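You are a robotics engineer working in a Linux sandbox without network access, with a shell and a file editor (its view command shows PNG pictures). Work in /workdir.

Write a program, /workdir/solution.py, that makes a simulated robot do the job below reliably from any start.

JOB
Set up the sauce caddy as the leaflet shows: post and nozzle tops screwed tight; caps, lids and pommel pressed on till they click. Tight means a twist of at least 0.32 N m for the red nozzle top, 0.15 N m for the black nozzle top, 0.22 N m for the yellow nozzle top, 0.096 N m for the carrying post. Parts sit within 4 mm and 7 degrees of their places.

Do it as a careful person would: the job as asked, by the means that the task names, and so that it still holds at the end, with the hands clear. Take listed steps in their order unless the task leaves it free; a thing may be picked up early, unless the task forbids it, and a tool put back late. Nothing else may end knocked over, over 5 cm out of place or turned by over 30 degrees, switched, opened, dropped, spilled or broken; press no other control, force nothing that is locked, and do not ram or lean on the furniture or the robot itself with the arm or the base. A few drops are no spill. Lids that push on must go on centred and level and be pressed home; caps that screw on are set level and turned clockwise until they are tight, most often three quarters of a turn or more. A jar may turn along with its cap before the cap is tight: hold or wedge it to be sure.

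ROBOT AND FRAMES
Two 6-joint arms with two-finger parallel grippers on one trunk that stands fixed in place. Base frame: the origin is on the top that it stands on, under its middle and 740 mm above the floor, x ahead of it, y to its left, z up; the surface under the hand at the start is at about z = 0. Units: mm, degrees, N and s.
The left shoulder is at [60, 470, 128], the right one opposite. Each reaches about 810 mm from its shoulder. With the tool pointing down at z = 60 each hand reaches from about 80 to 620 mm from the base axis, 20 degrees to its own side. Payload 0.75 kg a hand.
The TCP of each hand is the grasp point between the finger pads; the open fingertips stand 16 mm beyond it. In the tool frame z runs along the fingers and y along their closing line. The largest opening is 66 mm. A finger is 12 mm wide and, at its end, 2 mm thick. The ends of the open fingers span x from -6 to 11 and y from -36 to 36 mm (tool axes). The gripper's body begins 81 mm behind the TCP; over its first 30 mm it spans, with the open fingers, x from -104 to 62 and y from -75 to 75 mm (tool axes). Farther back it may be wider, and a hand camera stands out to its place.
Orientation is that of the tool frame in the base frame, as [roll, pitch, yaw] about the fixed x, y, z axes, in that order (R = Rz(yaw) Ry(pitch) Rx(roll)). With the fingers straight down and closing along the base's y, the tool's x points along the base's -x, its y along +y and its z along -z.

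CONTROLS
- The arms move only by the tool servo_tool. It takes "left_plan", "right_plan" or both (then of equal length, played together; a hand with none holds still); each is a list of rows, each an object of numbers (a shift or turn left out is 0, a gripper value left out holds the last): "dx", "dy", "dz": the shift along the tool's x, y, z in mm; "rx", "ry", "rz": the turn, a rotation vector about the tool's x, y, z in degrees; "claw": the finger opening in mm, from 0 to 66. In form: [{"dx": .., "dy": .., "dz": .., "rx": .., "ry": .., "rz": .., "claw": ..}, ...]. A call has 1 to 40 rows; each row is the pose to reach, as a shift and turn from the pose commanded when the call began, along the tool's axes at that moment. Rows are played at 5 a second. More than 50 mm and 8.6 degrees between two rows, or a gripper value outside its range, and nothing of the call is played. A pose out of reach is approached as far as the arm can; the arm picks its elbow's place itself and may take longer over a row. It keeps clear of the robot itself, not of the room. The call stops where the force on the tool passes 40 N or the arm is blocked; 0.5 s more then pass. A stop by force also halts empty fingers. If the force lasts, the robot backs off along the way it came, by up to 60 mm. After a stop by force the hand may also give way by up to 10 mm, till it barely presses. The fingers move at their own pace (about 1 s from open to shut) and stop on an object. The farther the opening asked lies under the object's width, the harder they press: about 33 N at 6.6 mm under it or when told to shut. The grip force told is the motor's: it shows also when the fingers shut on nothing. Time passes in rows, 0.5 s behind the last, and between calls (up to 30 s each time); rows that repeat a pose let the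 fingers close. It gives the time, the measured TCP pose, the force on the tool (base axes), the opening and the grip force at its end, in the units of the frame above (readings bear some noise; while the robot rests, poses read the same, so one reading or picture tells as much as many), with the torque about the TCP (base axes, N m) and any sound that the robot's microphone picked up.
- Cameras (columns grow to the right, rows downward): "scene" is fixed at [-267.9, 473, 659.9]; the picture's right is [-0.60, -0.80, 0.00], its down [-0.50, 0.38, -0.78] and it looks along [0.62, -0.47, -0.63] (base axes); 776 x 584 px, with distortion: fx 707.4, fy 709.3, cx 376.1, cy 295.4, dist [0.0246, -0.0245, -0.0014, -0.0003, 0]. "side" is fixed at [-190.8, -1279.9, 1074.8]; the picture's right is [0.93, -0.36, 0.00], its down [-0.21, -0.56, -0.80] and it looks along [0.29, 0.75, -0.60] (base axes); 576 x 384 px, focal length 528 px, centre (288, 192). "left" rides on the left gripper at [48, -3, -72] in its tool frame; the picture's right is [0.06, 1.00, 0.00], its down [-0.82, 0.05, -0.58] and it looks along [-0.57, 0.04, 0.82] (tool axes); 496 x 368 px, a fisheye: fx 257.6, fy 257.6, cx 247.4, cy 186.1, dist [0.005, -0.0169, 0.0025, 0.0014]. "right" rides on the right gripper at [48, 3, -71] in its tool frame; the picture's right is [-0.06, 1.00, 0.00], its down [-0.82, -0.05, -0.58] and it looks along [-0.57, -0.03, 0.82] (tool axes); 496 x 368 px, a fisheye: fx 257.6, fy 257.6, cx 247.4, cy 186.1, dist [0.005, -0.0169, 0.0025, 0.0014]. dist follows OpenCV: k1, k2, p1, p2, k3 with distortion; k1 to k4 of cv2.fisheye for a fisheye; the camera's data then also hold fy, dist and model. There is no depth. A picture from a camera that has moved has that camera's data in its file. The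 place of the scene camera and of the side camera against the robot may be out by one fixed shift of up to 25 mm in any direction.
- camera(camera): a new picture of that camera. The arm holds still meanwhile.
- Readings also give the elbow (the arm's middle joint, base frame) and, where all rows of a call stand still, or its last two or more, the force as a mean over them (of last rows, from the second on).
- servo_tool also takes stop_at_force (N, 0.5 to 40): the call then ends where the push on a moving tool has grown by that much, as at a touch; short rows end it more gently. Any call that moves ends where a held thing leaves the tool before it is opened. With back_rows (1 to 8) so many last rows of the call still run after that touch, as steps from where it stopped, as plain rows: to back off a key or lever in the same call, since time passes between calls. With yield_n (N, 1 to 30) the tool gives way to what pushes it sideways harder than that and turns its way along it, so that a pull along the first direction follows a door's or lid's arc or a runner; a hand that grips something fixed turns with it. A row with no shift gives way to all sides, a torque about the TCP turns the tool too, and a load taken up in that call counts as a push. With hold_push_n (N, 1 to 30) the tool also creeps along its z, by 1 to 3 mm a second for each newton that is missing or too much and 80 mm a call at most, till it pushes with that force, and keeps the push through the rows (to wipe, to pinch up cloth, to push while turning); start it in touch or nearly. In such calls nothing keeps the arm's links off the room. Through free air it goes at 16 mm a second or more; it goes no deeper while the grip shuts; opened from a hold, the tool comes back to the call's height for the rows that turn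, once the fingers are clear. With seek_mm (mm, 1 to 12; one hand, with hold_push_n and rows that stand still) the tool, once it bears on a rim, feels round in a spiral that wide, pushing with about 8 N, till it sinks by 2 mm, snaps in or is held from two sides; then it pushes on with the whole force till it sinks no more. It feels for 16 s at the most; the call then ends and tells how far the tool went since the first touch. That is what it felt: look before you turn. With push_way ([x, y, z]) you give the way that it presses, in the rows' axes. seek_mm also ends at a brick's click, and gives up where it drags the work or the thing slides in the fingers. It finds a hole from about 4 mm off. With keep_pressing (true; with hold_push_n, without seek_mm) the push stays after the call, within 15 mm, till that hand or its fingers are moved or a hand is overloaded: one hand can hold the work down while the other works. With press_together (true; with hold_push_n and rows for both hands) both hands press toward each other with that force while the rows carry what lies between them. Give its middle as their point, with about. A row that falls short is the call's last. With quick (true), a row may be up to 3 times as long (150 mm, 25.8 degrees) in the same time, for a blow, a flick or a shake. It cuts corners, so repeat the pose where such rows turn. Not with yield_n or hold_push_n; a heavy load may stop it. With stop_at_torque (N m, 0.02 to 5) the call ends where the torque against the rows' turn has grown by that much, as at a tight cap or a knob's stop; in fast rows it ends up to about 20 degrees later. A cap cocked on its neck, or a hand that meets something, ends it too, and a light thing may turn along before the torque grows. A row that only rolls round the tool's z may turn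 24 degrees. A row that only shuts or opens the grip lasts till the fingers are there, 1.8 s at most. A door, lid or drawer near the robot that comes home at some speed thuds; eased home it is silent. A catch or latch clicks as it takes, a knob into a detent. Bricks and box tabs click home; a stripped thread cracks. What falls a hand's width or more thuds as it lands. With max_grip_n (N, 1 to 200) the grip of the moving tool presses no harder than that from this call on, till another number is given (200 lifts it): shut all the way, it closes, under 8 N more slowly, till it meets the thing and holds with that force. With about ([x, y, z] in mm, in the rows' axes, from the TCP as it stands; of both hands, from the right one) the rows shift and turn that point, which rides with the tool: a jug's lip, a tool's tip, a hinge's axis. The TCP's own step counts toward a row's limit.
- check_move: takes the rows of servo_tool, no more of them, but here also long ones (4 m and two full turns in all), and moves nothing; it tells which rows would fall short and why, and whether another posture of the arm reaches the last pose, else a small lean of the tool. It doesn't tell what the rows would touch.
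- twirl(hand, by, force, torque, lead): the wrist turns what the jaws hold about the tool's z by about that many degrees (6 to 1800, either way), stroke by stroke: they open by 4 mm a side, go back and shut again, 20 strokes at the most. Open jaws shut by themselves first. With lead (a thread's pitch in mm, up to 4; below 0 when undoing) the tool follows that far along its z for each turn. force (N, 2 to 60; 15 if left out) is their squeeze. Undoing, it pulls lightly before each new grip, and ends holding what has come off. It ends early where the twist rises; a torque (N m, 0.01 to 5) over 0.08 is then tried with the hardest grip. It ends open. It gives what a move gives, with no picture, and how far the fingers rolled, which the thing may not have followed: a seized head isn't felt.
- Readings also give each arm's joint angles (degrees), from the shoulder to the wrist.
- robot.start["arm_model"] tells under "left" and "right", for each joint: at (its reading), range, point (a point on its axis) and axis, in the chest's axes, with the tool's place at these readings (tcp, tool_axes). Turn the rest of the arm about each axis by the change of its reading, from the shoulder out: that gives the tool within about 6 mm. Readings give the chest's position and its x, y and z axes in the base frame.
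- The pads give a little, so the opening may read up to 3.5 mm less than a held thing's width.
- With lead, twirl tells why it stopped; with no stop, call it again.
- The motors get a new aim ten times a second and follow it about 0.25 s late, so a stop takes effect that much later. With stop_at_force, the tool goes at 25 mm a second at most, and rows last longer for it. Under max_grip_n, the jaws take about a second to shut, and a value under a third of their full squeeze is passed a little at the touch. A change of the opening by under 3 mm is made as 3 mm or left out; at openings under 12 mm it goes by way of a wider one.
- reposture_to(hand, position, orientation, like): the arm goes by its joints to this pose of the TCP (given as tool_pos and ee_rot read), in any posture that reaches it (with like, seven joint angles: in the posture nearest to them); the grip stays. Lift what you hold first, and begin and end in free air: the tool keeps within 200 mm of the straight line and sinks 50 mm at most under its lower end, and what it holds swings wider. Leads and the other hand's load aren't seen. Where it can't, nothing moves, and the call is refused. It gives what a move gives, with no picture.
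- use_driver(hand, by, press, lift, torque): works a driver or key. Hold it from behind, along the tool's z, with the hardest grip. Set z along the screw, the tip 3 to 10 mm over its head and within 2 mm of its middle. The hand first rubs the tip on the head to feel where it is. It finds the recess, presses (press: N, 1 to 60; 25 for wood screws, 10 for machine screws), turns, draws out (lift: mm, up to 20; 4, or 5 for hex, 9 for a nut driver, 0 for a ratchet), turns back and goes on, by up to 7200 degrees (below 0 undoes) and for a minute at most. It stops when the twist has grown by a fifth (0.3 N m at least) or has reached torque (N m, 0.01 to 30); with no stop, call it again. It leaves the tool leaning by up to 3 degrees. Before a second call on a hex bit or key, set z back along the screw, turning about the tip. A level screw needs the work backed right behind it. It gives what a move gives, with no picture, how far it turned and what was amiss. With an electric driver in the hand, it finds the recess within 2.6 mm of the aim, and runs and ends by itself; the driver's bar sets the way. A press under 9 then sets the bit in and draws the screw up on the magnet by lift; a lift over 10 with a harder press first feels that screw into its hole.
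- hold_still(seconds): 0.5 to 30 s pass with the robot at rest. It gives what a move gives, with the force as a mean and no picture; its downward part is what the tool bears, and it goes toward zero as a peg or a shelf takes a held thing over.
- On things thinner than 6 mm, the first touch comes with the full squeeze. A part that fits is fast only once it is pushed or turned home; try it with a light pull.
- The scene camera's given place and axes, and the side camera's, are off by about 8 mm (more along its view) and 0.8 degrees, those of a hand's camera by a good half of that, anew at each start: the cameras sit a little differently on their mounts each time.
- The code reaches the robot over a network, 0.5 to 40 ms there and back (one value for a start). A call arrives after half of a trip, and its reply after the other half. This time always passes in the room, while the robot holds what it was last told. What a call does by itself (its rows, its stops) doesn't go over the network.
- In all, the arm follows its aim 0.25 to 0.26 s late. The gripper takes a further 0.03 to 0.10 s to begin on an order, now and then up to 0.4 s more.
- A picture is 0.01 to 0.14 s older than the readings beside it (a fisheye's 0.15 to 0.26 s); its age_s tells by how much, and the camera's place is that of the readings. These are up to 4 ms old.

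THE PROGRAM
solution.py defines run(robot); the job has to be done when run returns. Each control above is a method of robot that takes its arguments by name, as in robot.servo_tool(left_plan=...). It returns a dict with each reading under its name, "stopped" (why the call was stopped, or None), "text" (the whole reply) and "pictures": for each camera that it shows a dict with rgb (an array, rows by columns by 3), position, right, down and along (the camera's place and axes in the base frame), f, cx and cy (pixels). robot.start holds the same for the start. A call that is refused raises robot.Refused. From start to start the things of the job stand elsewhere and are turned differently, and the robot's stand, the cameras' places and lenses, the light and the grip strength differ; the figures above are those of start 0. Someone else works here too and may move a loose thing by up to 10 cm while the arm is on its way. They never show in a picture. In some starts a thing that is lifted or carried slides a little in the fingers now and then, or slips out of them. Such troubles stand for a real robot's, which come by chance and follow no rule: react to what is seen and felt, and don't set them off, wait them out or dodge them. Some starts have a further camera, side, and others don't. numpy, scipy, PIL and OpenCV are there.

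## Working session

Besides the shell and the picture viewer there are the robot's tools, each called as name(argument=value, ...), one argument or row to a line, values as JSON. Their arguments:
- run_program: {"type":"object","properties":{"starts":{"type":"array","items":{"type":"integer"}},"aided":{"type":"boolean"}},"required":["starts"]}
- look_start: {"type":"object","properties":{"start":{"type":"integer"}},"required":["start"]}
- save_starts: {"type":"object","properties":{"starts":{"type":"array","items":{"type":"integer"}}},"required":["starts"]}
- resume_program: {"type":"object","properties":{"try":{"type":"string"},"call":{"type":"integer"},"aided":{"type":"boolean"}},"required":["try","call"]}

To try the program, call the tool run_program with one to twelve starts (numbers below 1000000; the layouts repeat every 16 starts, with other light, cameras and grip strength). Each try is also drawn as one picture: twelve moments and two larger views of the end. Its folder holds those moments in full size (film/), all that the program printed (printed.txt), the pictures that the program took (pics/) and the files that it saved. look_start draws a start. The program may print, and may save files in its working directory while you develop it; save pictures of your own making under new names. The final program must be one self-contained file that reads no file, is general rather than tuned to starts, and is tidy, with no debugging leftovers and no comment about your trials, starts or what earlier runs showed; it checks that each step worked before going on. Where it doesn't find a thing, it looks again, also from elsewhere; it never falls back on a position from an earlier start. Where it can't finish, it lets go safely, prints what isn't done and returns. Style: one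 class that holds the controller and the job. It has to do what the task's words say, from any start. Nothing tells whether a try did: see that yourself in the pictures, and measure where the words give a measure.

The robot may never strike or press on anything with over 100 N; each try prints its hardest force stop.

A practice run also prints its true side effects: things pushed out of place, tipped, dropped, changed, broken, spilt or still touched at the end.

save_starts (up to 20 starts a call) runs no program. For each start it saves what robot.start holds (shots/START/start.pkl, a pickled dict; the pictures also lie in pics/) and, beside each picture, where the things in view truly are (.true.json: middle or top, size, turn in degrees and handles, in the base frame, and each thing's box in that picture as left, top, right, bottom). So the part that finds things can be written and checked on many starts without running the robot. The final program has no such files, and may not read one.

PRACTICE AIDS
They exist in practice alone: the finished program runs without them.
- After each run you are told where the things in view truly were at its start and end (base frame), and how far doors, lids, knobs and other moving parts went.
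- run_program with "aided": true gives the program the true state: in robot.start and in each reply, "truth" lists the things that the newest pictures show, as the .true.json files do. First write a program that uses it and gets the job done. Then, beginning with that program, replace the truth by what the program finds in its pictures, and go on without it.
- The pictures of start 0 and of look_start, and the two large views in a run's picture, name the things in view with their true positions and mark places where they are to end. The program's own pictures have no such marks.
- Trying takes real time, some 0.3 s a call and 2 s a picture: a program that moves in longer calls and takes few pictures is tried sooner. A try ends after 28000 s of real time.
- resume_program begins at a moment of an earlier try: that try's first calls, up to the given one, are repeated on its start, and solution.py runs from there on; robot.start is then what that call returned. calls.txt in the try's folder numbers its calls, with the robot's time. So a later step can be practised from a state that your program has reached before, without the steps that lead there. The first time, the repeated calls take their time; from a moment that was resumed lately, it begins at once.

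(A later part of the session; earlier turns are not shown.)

```bash
cd /workdir; ls; cat solution.py; wc -l src/*.py
```

```text
dev
pics
runs
shots
solution.py
src
start0
tmp
import sys; sys.path[:0]=['/workdir/src','/workdir/dev']
from f_steps import *
from harness import *
def run(robot):
    whole(Job,robot)
  136 src/a_geo.py
  386 src/b_vision.py
  257 src/c_sense.py
  344 src/d_move.py
  442 src/e_job.py
  372 src/f_steps.py
 1937 total
```

```bash
cd /workdir; cat src/a_geo.py src/b_vision.py
```

```text
"""Sets up the sauce caddy: post, bottles, nozzle tops, tip caps, pots, lids, spoons, pommel.

Lengths are in mm and angles in degrees. Places are given in the caddy's frame: its origin lies
on the table under the stud, and its axes are those of the base.
"""
import contextlib
import itertools
from types import SimpleNamespace

import cv2
import numpy as np
from scipy.sparse.csgraph import dijkstra
from scipy.spatial.transform import Rotation

SIDE = {'left': 1, 'right': -1}
OTHER = {'left': 'right', 'right': 'left'}
EX, EY, EZ = np.eye(3)
DOWN = np.diag([-1.0, 1.0, -1.0])
JOINT_LOW = np.array([-120, -95, 17, -150, 12, -170])
JOINT_HIGH = np.array([120, 66, 165, 150, 121, 170])
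OPEN = 66.0


# ---------------------------------------------------------------- poses and arms

def unit(v):
    return v / (np.linalg.norm(v, axis=-1, keepdims=True) + 1e-12)


def turn(vector):
    """Rotation matrices of rotation vectors."""
    v = np.radians(np.asarray(vector, float))
    angle = np.linalg.norm(v, axis=-1)[..., None, None] / np.pi
    skew = np.cross(np.eye(3), v[..., None, :])
    return np.eye(3) + np.sinc(angle) * skew + np.sinc(angle / 2) ** 2 / 2 * skew @ skew


def about(axis, angle):
    return turn(np.asarray(angle, float)[..., None] * axis)


def turn_vector(rotation):
    return Rotation.from_matrix(rotation).as_rotvec(degrees=True)


def swing(a, b):
    """The least rotation that takes direction a to direction b."""
    normal = np.cross(a, b)
    size = np.linalg.norm(normal)
    return about(normal / size if size > 1e-9 else EX, np.degrees(np.arctan2(size, a @ b)))


def pose(place=(0, 0, 0), rotation=np.eye(3)):
    shape = np.broadcast_shapes(np.shape(place)[:-1], np.shape(rotation)[:-2])
    out = np.zeros(shape + (4, 4))
    out[..., :3, :3], out[..., :3, 3], out[..., 3, 3] = rotation, place, 1
    return out


def inverse(frame):
    back = np.swapaxes(frame[..., :3, :3], -1, -2)
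    return pose(-(back @ frame[..., :3, 3:])[..., 0], back)


def carry(frame, points):
    return points @ np.swapaxes(frame[..., :3, :3], -1, -2) + frame[..., None, :3, 3]


def nudged(frame, twist):
    """The frame shifted, and turned about its own origin, along the outer axes."""
    return pose(frame[..., :3, 3] + twist[..., :3], turn(twist[..., 3:]) @ frame[..., :3, :3])


def twist_between(a, b):
    rotation = b[..., :3, :3] @ np.swapaxes(a[..., :3, :3], -1, -2)
    angles = turn_vector(rotation.reshape(-1, 3, 3)).reshape(rotation.shape[:-1])
    return np.concatenate([b[..., :3, 3] - a[..., :3, 3], angles], -1)


def raised(frame, height):
    return pose(np.asarray(height, float)[..., None] * EZ) @ frame


def facing(yaw, lean=0.0):
    """A tool that points down, leans by lean toward yaw, and whose camera looks toward yaw."""
    return about(EZ, yaw) @ about(EY, -np.asarray(lean, float)) @ DOWN


def level_grid(radius, step):
    count = int(radius / step)
    return step * np.mgrid[-count:count + 1, -count:count + 1, 0:1].reshape(3, -1).T


def level_distance(a, b):
    return np.linalg.norm((a - b)[..., :2], axis=-1)


def shoulder(hand):
    return np.array([60.0, 470.0 * SIDE[hand], 128.0])


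def arm_points(hand, q):
    """Elbow, wrist and tool axes at the joint angles q."""
    s = -SIDE[hand]
    upper = about(EZ, s * q[..., 0]) @ about(EY, q[..., 1])
    fore = upper @ about(EY, q[..., 2])
    elbow = shoulder(hand) + upper @ [59.55, 0, 300]
    tool = fore @ about(EZ, s * q[..., 3]) @ about(EY, q[..., 4]) @ about(EZ, s * q[..., 5])
    return elbow, elbow + 300 * fore[..., 2], tool


def forward(hand, q):
    _, wrist, tool = arm_points(hand, q)
    return pose(wrist + 200 * tool[..., 2], tool)


def backward(hand, frame):
    """Joint angles for tool poses, elbow up; the elbow is straight where the arm is too short."""
    s, upper, kink = -SIDE[hand], np.hypot(59.55, 300), np.degrees(np.arctan2(59.55, 300))
    x, y, z = np.moveaxis(frame[..., :3, 3] - 200 * frame[..., :3, 2] - shoulder(hand), -1, 0)
    cosine = (x * x + y * y + z * z - upper ** 2 - 300 ** 2) / (600 * upper)
    bend = np.arccos(np.clip(cosine, -1, 1))
    waist = np.degrees(np.arctan2(y, x))
    lift = np.degrees(np.arctan2(np.hypot(x, y), z)
                      - np.arctan2(300 * np.sin(bend), upper + 300 * np.cos(bend)))
    bend = np.degrees(bend)
    w = np.swapaxes(about(EZ, waist) @ about(EY, lift + bend), -1, -2) @ frame[..., :3, :3]
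    wrist = np.degrees([s * np.arctan2(w[..., 1, 2], w[..., 0, 2]),
                        np.arccos(np.clip(w[..., 2, 2], -1, 1)),
                        s * np.arctan2(w[..., 2, 1], -w[..., 2, 0])])
    return np.stack([s * waist, lift - kink, bend + kink, *wrist], -1)


def joint_room(q):
    """How far the tightest joint is from its limit; negative for a pose out of reach."""
    return np.minimum(q - JOINT_LOW, JOINT_HIGH - q).min(-1)
from a_geo import *
# ---------------------------------------------------------------- shapes

CIRCLE = about(EZ, np.arange(0, 360, 9.0))[..., 0]


def lathe(*profile):
    """Corners of a convex body of revolution, from (radius, height) pairs."""
    return np.vstack([radius * CIRCLE + height * EZ for radius, height in profile])


def block(low, high):
    return np.array(np.meshgrid(*zip(low, high)), float).reshape(3, -1).T


BALL = lathe((0.5, -0.9), (1, -0.35), (1, 0.35), (0.5, 0.9))[::3]
TRAY = block((-99.8, -385.0, 2.6), (189.9, 394.7, 11.6))
PLATE = block((-84.7, -146.6, 14), (84.7, 156.7, 14))
TRAY_FLOOR, PLATE_TOP = 9.0, 15.0

# Each kind of part: its convex pieces as (radius, height) profiles.
PROFILES = {
    'post': [[(9, 0), (9, 158)], [(4.7, 158), (4.7, 170), (3.7, 171)]],
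    'bottle': [[(22, 0), (23.8, 1.5), (23.8, 90), (16.3, 98.6)], [(15.8, 98), (15.8, 114)]],
    'nozzle': [[(19.6, 0), (19.9, 14.7), (18.2, 16)], [(7.9, 15.3), (3.8, 27.8)],
               [(3.8, 27.8), (3.8, 40.6), (2.4, 44)]],
    'cap': [[(7, 0), (7, 16), (5.5, 18)]],
    'pot': [[(24.6, 0), (24.9, 44)]],
    'lid': [[(28.2, 0), (28.5, 10.6), (26.7, 12)]],
    'spoon': [[(3.7, 0), (3.7, 70)], [(2, 67.5), (7.4, 71.5), (11, 80), (11, 88), (7.4, 96.5), (2, 101)]],
    'pommel': [[(12.8, 0), (12.8, 14)], [(13, 14), (18.7, 18.3), (18.9, 27.7), (13.3, 32.8)]]}
BODIES = {kind: [lathe(*piece) for piece in pieces] for kind, pieces in PROFILES.items()}
BODIES['spoon'][1][:, 0] = BODIES['spoon'][1][:, 0] / 3 - 1.5
HEIGHT = {kind: pieces[-1][-1][1] for kind, pieces in PROFILES.items()}
RADIUS = {kind: max(r for piece in pieces for r, _ in piece) for kind, pieces in PROFILES.items()}

# Each colour: the mix of red, green and blue that shows its edges; hue, saturation, value.
COLOURS = {
    'red': ((1, -1.1, 0), (-20, 15), (0.38, 1), (25, 999)),
    'orange': ((1, -1.1, 0), (13, 32), (0.45, 1), (40, 999)),
    'brown': ((1, -1.25, 0), (18, 36), (0.36, 0.75), (40, 175)),
    'yellow': ((0.39, 0.39, -1), (33, 54), (0.45, 1), (25, 999)),
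    'green': ((-0.94, 1, 0), (72, 170), (0.22, 1), (15, 999)),
    'blue': ((-1, 0, 1), (195, 245), (0.12, 1), (20, 190)),
    'black': ((-1 / 6, -1 / 6, -1 / 6), (-60, 300), (0, 0.5), (0, 92)),
    'grey': ((0.2, 0.2, 0.4), (-60, 300), (0, 0.3), (60, 999))}
TRAY_COLOUR = np.array([210.0, 198.0, 160.0])


def skin(kind, step, stride):
    """Points all over a part."""
    return np.vstack([lathe(*np.linspace(a, b, 2 + int(b[1] - a[1]) // step))[::stride]
                      for piece in PROFILES[kind] for a, b in zip(piece, piece[1:])])


def floor_at(points):
    """Height of the table, tray or plate under points."""
    height, x, y = 0.0, points[..., 0], points[..., 1]
    for (low, *_, high), top in ((TRAY, TRAY_FLOOR), (PLATE, PLATE_TOP)):
        height = np.where((x > low[0]) & (x < high[0]) & (y > low[1]) & (y < high[1]), top, height)
    return height


def middle(part, frame=None):
    return carry(part.frame if frame is None else frame, HEIGHT[part.kind] / 2 * EZ[None])[0]


def bodies(part, frame=None):
    return [carry(part.frame if frame is None else frame, b) for b in BODIES[part.kind]]


def upright(axis):
    """The axes of a part whose z is axis and whose y is level."""
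    heading = np.degrees(np.arctan2(axis[1], axis[0]))
    return about(EZ, heading) @ about(EY, np.degrees(np.arccos(np.clip(axis[2], -1, 1))))


def resting(kind, spots, axis):
    """Poses of a part that rests on the floor, its middle over spots and its axis as given."""
    rotation = upright(axis)
    corners = (np.vstack(BODIES[kind]) - HEIGHT[kind] / 2 * EZ) @ rotation.T
    height = floor_at(spots) - corners[:, 2].min()
    return pose(spots * [1, 1, 0] + height[..., None] * EZ - HEIGHT[kind] / 2 * axis, rotation)


# Outline of the +y finger as its camera sees it, with the jaws shut: start, end, samples.
FINGER_EDGES = [((15.29, 17.61, -20), (8.44, 2.56, 14.2), 16),
                ((3.38, 0.0, 15.74), (0.07, 0.0, 15.64), 6),
                ((-2.54, 0.22, 12.97), (-25.58, 6.67, -50), 24)]
FINGER_BODY = [np.array([(8, 1.5, 17), (5, 0, 16), (-1.6, 0, 16), (-30, 7.5, -62), (-30, 30, -62),
                         (20, 28, -44), (20, 5, -44)], float),
               block((-30, 7.5, -75), (30, 32, -44))]


# ---------------------------------------------------------------- pictures

def project(view, points):
    """Pixels of points in a fisheye view."""
    c = (points - view.camera[:3, 3]) @ view.camera[:3, :3]
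    radius = np.hypot(c[..., 0], c[..., 1]) + 1e-9
    angle = np.arctan2(radius, c[..., 2])
    bent = angle * np.polyval(view.lens, np.minimum(angle, 1.4) ** 2)
    return view.centre + view.focus * c[..., :2] * (bent / radius)[..., None]


def sample(image, pixels, smooth=False):
    """Values of an image at pixels; zero outside of it."""
    flat = pixels.reshape(-1, 2).astype(np.float32)
    grid = np.resize(flat, (len(flat) // 1000 + 1, 1000, 2))
    values = cv2.remap(image, grid, None, cv2.INTER_LINEAR if smooth else cv2.INTER_NEAREST)
    return values.ravel()[:len(flat)].reshape(pixels.shape[:-1])


def outline(view, corners, step=3.0):
    """Points on the outline of a convex body, about step pixels apart, and their tangents."""
    rays = unit(corners - view.camera[:3, 3])
    below = (rays[:, 2] < -0.02).all()
    frame = swing(EZ, unit(np.array([1e-3, 0, -1])) if below else unit(rays.mean(0)))
    local = rays @ frame
    if local[:, 2].min() < 0.015:
        return np.zeros((0, 3)), np.zeros((0, 3))
    flat = (1000 * local[:, :2] / local[:, 2:]).astype(np.float32)
    first = cv2.convexHull(flat, returnPoints=False)[:, 0]
    second = np.roll(first, -1)
    lengths = np.linalg.norm(rays[first] - rays[second], axis=1) * view.focus[0]
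    ends = np.cumsum(lengths)
    along = np.arange(step / 2, ends[-1], step)
    side = np.searchsorted(ends, along)
    a, b = corners[first[side]], corners[second[side]]
    share = 1 - (ends[side] - along) / lengths[side]
    near, far = (np.linalg.norm(end - view.camera[:3, 3], axis=1) for end in (a, b))
    share = share * near / (share * near + (1 - share) * far)
    return a + (b - a) * share[:, None], unit(b - a)


def silhouette(view, bodies, grow=0):
    """Mask of the pixels that convex bodies cover."""
    mask = np.zeros(view.rgb.shape[:2], np.uint8)
    for corners in bodies:
        points = outline(view, corners, 2.0)[0]
        points = points[unit(points - view.camera[:3, 3]) @ view.camera[:3, 2] > -0.3]
        if len(points) > 2:
            cv2.fillPoly(mask, [np.round(16 * project(view, points)).astype(np.int32)], 1, shift=4)
    return cv2.dilate(mask, np.ones((2 * grow + 1,) * 2, np.uint8))


def find_edges(view, points, tangents, image, usable, reach, contrast, either=False):
    """Looks across an outline for the place where the image falls off, or either falls or rises.

    Gives the points whose edge was found, how far outside it lies in pixels, and by how many
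    pixels a shift of the point would move it outward.
    """
    if not len(points):
        return np.zeros((0, 3)), np.zeros(0), np.zeros((0, 3))
    pixels = project(view, points)
    slopes = np.stack([project(view, points + 0.05 * e) - pixels for e in np.eye(3)], -1) / 0.05
    normals = unit((slopes @ tangents[..., None])[..., 0])[:, ::-1] * [1, -1]
    steps = np.arange(-reach - 2, reach + 2.01, 0.5)
    across = pixels[:, None] + steps[:, None] * normals[:, None]
    kernel = np.array([[1, 1, 1, 0.6, 0, -0.6, -1, -1, -1]]) / 3.6
    fall = cv2.filter2D(sample(image, across, True), -1, kernel)[:, 4:-4]
    seen = sample(usable, across) > 0
    fall, steps = (abs(fall) if either else fall) * (seen[:, :-8] & seen[:, 8:]), steps[4:-4]
    peak = np.zeros_like(fall, bool)
    peak[:, 1:-1] = (fall[:, 1:-1] >= fall[:, :-2]) & (fall[:, 1:-1] >= fall[:, 2:])
    best = np.argmax(peak * fall * np.exp(-0.35 * (steps / reach) ** 2), 1).clip(1, len(steps) - 2)
    rows = np.arange(len(best))
    a, b, c = (fall[rows, best + k] for k in (-1, 0, 1))
    offsets = steps[best] + 0.25 * np.clip((a - c) / (a - 2 * b + c - 1e-9), -2, 2)
    found = peak[rows, best] & (b > contrast) & (a > 0) & (c > 0)
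    return points[found], offsets[found], (normals[:, None] @ slopes)[found, 0]


def edge_equations(edges, pivot, spread):
    """Robust normal equations for the twist about pivot that lays outlines on their edges."""
    points, offsets, slopes = (np.concatenate(column) for column in zip(*edges))
    jacobian = np.hstack([slopes, np.radians(np.cross(points - pivot, slopes))])
    trust = 1 / (1 + (offsets / spread) ** 2) ** 2
    weighted = jacobian.T * trust / spread ** 2
    return weighted @ jacobian, weighted @ offsets, int((abs(offsets) < 1).sum())


def channel(view, mix):
    return cv2.GaussianBlur(view.rgb.astype(np.float32) @ np.float32(mix), (0, 0), 0.5)


YELLOWNESS, DARKNESS = np.array([0.5, 0.5, -1]), np.array([-1, -1, -1]) / 6


def finger_outline(gap):
    points, tangents = [], []
    for side in (1, -1):
        for start, end, count in FINGER_EDGES:
            points.append((np.linspace(start, end, count) + gap / 2 * EY) * [1, side, 1])
            tangents.append(np.tile(unit(np.subtract(start, end)) * [side, 1, side], (count, 1)))
    return np.vstack(points), np.vstack(tangents)


def finger_bodies(gap):
    return [(corners + gap / 2 * EY) * [1, side, 1] for corners in FINGER_BODY for side in (1, -1)]


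def fit_mount(view, mount):
    """Camera pose in the tool frame, and its information, from the outline of the fingers."""
    view = SimpleNamespace(**{**vars(view), 'camera': mount})
    dark, usable = channel(view, DARKNESS), np.ones(view.rgb.shape[:2], np.uint8)
    points, tangents = finger_outline(view.gap)
    along = unit(project(view, points + tangents) - project(view, points))
    outward = 4 * along[:, ::-1] * [1, -1]
    shifts = np.mgrid[-20:20.1:1.5, -20:20.1:1.5, -15:15.1:3].reshape(3, -1).T @ mount[:3, :3].T
    pixels = project(view, points - shifts[:, None])
    fall = sample(dark, pixels - outward) - sample(dark, pixels + outward)
    view.camera = pose(shifts[np.clip(fall, -10, 25).sum(1).argmax()]) @ mount
    prior = np.diag(1 / np.array([8, 8, 8, 0.4, 0.4, 0.4]) ** 2)
    for reach in (10, 8, 6, 4, 3, 3):
        edges = [find_edges(view, points, tangents, dark, usable, reach, 10)]
        weight, pull, _ = edge_equations(edges, view.camera[:3, 3], reach / 4)
        pull = -pull + prior @ twist_between(view.camera, mount)
        view.camera = nudged(view.camera, np.linalg.solve(weight + prior, pull))
    return view.camera, weight


def search_tray(view):
    """The level shift of the camera that lays the tray's pattern best on the picture."""
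    cell, reach = 5.0, 36
    x, y = np.meshgrid(np.arange(-330, 420, cell), np.arange(-630, 630, cell), indexing='ij')
    pixels = project(view, np.stack([x, y, np.full_like(x, TRAY_FLOOR)], -1))
    tint = channel(view, YELLOWNESS) / (channel(view, -2 * DARKNESS) + 30)
    seen = sample(view.free, pixels) > 0
    tint = sample(tint, pixels)
    tint = np.clip(tint, *np.percentile(tint[seen], [15, 92]))
    tint = (tint - tint[seen].mean()) * seen
    inside = [(x > b[0, 0]) & (x < b[-1, 0]) & (y > b[0, 1]) & (y < b[-1, 1]) for b in (TRAY, PLATE)]
    pattern = np.float32(inside[0] & ~inside[1])[reach:-reach, reach:-reach]
    match = cv2.matchTemplate(np.float32(tint), pattern, cv2.TM_CCORR)
    return -cell * np.append(np.array(np.unravel_index(match.argmax(), match.shape)) - reach, 0)


def fit_camera(view, usable, plate, spread, reaches):
    """Moves the view's camera, and the caddy's plate, till tray and plate lie on their edges.

    spread tells how far the camera may shift and turn, and the plate slide and turn. Gives the
    plate's pose, the information that the edges hold on the camera, and how many of them agree.
    """
    yellow, starts = channel(view, YELLOWNESS), (view.camera, plate)
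    prior, level = np.diag(1 / np.square(spread)), np.eye(6)[:, [0, 1, 5]]
    for reach in reaches:
        eye, sliding = view.camera[:3, 3], level.copy()
        sliding[:3, 2] = np.radians(np.cross(EZ, eye - plate[:3, 3]))
        weight, pull, agree = np.zeros((9, 9)), np.zeros(9), 0
        for body, sign, share in ((TRAY, 1, 0), (carry(plate, PLATE), -1, 1)):
            edges = find_edges(view, *outline(view, body, 4.0), sign * yellow, usable, reach, 7)
            own_weight, own_pull, count = edge_equations([edges], eye, reach / 4)
            effect = np.hstack([-np.eye(6), share * sliding])
            weight += effect.T @ own_weight @ effect
            pull, agree = pull + effect.T @ own_pull, agree + count
        back = np.append(twist_between(view.camera, starts[0]), twist_between(plate, starts[1]) @ level)
        step = np.linalg.solve(weight + prior, pull + prior @ back)
        view.camera, plate = nudged(view.camera, step[:6]), nudged(plate, level @ step[6:])
    return plate, weight[:6, :6], agree


def colour_mask(view, colour):
    if colour not in view.masks:
        smooth = cv2.GaussianBlur(view.rgb, (0, 0), 0.7) * np.float32(view.gain)
        view.hsv = cv2.cvtColor(smooth, cv2.COLOR_RGB2HSV)
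        view.hsv[..., 0] = (view.hsv[..., 0] + 60) % 360 - 60
        low, high = np.array(COLOURS[colour][1:]).T
        view.masks[colour] = np.uint8(((view.hsv >= low) & (view.hsv <= high)).all(-1))
    return view.masks[colour]


def shaded(view, pieces, usable):
    """A copy of the view in which black means dark for the light that falls around these bodies."""
    black, shape = colour_mask(view, 'black'), silhouette(view, pieces)
    light, wide = view.hsv[..., 2], cv2.dilate(shape, np.ones((25, 25), np.uint8))
    inside, around = light[(wide & usable & black) > 0], light[((wide - shape) & usable) > 0]
    if len(inside) > 20 and len(around) > 20:
        black = black & (light < 0.45 * np.percentile(inside, 20) + 0.55 * np.median(around))
    return SimpleNamespace(**{**vars(view), 'masks': {'black': black}})


def agreement(part, frame, views, usables):
    """How well a part at this pose explains the patch of its colour: 1 at best."""
    hits, counts, size = np.zeros(2), np.zeros(2), 0
    for view, usable in zip(views, usables):
        shape, colour = silhouette(view, bodies(part, frame)), colour_mask(view, part.colour)
        inner = cv2.erode(shape, np.ones((3, 3), np.uint8))
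        near, far = (cv2.dilate(shape, np.ones((k, k), np.uint8)) for k in (3, 9))
        for k, zone in enumerate((inner & usable, (far - near) & usable)):
            hits[k] += np.count_nonzero(zone & colour)
            counts[k] += np.count_nonzero(zone)
        size += np.count_nonzero(inner)
    inside, around = hits / (counts + 5)
    return (inside - around) * min(1.0, 4 * counts[0] / (size + 1))


def outer_outline(view, pieces, step):
    """The outline of several convex pieces together."""
    outlines = []
    for k, piece in enumerate(pieces):
        points, tangents = outline(view, piece, step)
        outer = sample(silhouette(view, pieces[:k] + pieces[k + 1:]), project(view, points)) == 0
        outlines.append((points[outer], tangents[outer]))
    return [np.vstack(column) for column in zip(*outlines)]


def best_trial(part, trials, views, usables, doubts=0.0):
    """Of poses that lie close together, the one whose outline best encloses the part's colour."""
    central = np.linalg.norm(trials - trials.mean(0), axis=(1, 2)).argmin()
    frame, scores = trials[central], np.zeros(len(trials)) - doubts
    for view, usable in zip(views, usables):
        points, tangents = outer_outline(view, bodies(part, frame), 3.0)
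        if len(points) > 8:
            chosen = np.linspace(0, len(points) - 1, min(len(points), 70)).astype(int)
            points, rays = points[chosen], points[chosen] - view.camera[:3, 3]
            pixel = np.linalg.norm(rays, axis=1)[:, None] / view.focus[0]
            outward = unit(np.cross(tangents[chosen], rays)) * np.maximum(0.9, 1.2 * pixel)
            vote = np.float32(usable) * (np.float32(colour_mask(view, part.colour)) * 2 - 1)
            for out in (-2.5, -1, 1, 2.5):
                probes = carry(trials @ inverse(frame), points + out * outward)
                scores -= np.sign(out) * sample(vote, project(view, probes)).mean(1) / 4
    return scores.max(), trials[scores.argmax()]


def fit_part(part, frame, views, usables, spread, axes=np.eye(3), reaches=(6, 4, 3, 3), pivot=None):
    """The pose near frame that lays the part's outline on its edges, and the share that agrees.

    spread tells how far it may shift along and turn about the given axes.
    """
    both = np.kron(np.eye(2), axes)
    prior = both @ np.diag(1 / np.square(spread)) @ both.T
    images = [channel(view, COLOURS[part.colour][0] * view.gain) for view in views]
    offset = pose(EZ * HEIGHT[part.kind] / 2 if pivot is None else pivot)
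    start = centre = frame @ offset
    for reach in reaches:
        pieces, edges, seen = bodies(part, centre @ inverse(offset)), [], 0
        for view, image, usable in zip(views, images, usables):
            points, tangents = outer_outline(view, pieces, 2.5)
            edges.append(find_edges(view, points, tangents, image, usable, reach, 7,
                                    part.colour == 'grey'))
            seen += np.count_nonzero(sample(cv2.erode(usable, np.ones((5, 5))), project(view, points)))
        weight, pull, agree = edge_equations(edges, centre[:3, 3], reach / 4)
        pull = pull + prior @ twist_between(centre, start)
        centre = nudged(centre, np.linalg.solve(weight + prior, pull))
    return centre @ inverse(offset), agree / (seen + 5)


def near_end(frame, view, usable):
    """Of a cap's end that faces the camera: its outward direction, how squarely it is seen, and
    how light its middle is beside its brim."""
    eye, centre = view.camera[:3, 3], carry(frame, HEIGHT['cap'] / 2 * EZ[None])[0]
    outward = frame[:3, 2] * np.sign(frame[:3, 2] @ (eye - centre))
    end = centre + HEIGHT['cap'] / 2 * outward
    light = view.rgb.max(-1) + np.float32(2)
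    rings = (level_grid(1, 1)[:, None] + radius * CIRCLE for radius in (1.8, 5.2))
    inner, brim = (sample(light, project(view, end + ring @ frame[:3, :3].T), True) for ring in rings)
    hidden = sample(usable, project(view, end + 5.2 * CIRCLE @ frame[:3, :3].T)).min() == 0
    squareness = 0 if hidden else outward @ unit(eye - end)
    return outward, squareness, min(inner.mean(1) / (np.percentile(brim, 35, axis=1) + 0.1))


def likely_poses(part, views, usables, spots, axes, count=4):
    """The resting poses, over spots, at which most of the part lies on its colour."""
    hull = skin(part.kind, 30, 11)
    hull = hull[np.hypot(hull[:, 0], hull[:, 1]) > 0.6 * RADIUS[part.kind]]
    hull = (hull - hull.mean(0)) * 0.88 + hull.mean(0)
    votes = [np.float32(usable) * (np.float32(colour_mask(view, part.colour)) * 2 - 1)
             for view, usable in zip(views, usables)]
    scores, frames = [], []
    for axis in axes:
        trials = resting(part.kind, spots, axis)
        cores = carry(trials, hull.mean(0)[None])[:, 0]
        trials = trials[sum(sample(vote, project(view, cores))
                            for view, vote in zip(views, votes)) > 0]
        points = carry(trials, hull)
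        scores.append(sum(sample(vote, project(view, points)).mean(-1)
                          for view, vote in zip(views, votes)))
        frames.append(trials)
    scores, frames, best = np.concatenate(scores), np.concatenate(frames), []
    centres = carry(frames, hull.mean(0)[None])[:, 0]
    while len(best) < count and len(scores) and scores.max() > 0:
        top = scores.argmax()
        best.append(frames[top])
        scores[np.linalg.norm(centres - centres[top], axis=1) < 1.5 * RADIUS[part.kind] + 5] = 0
    return best
```

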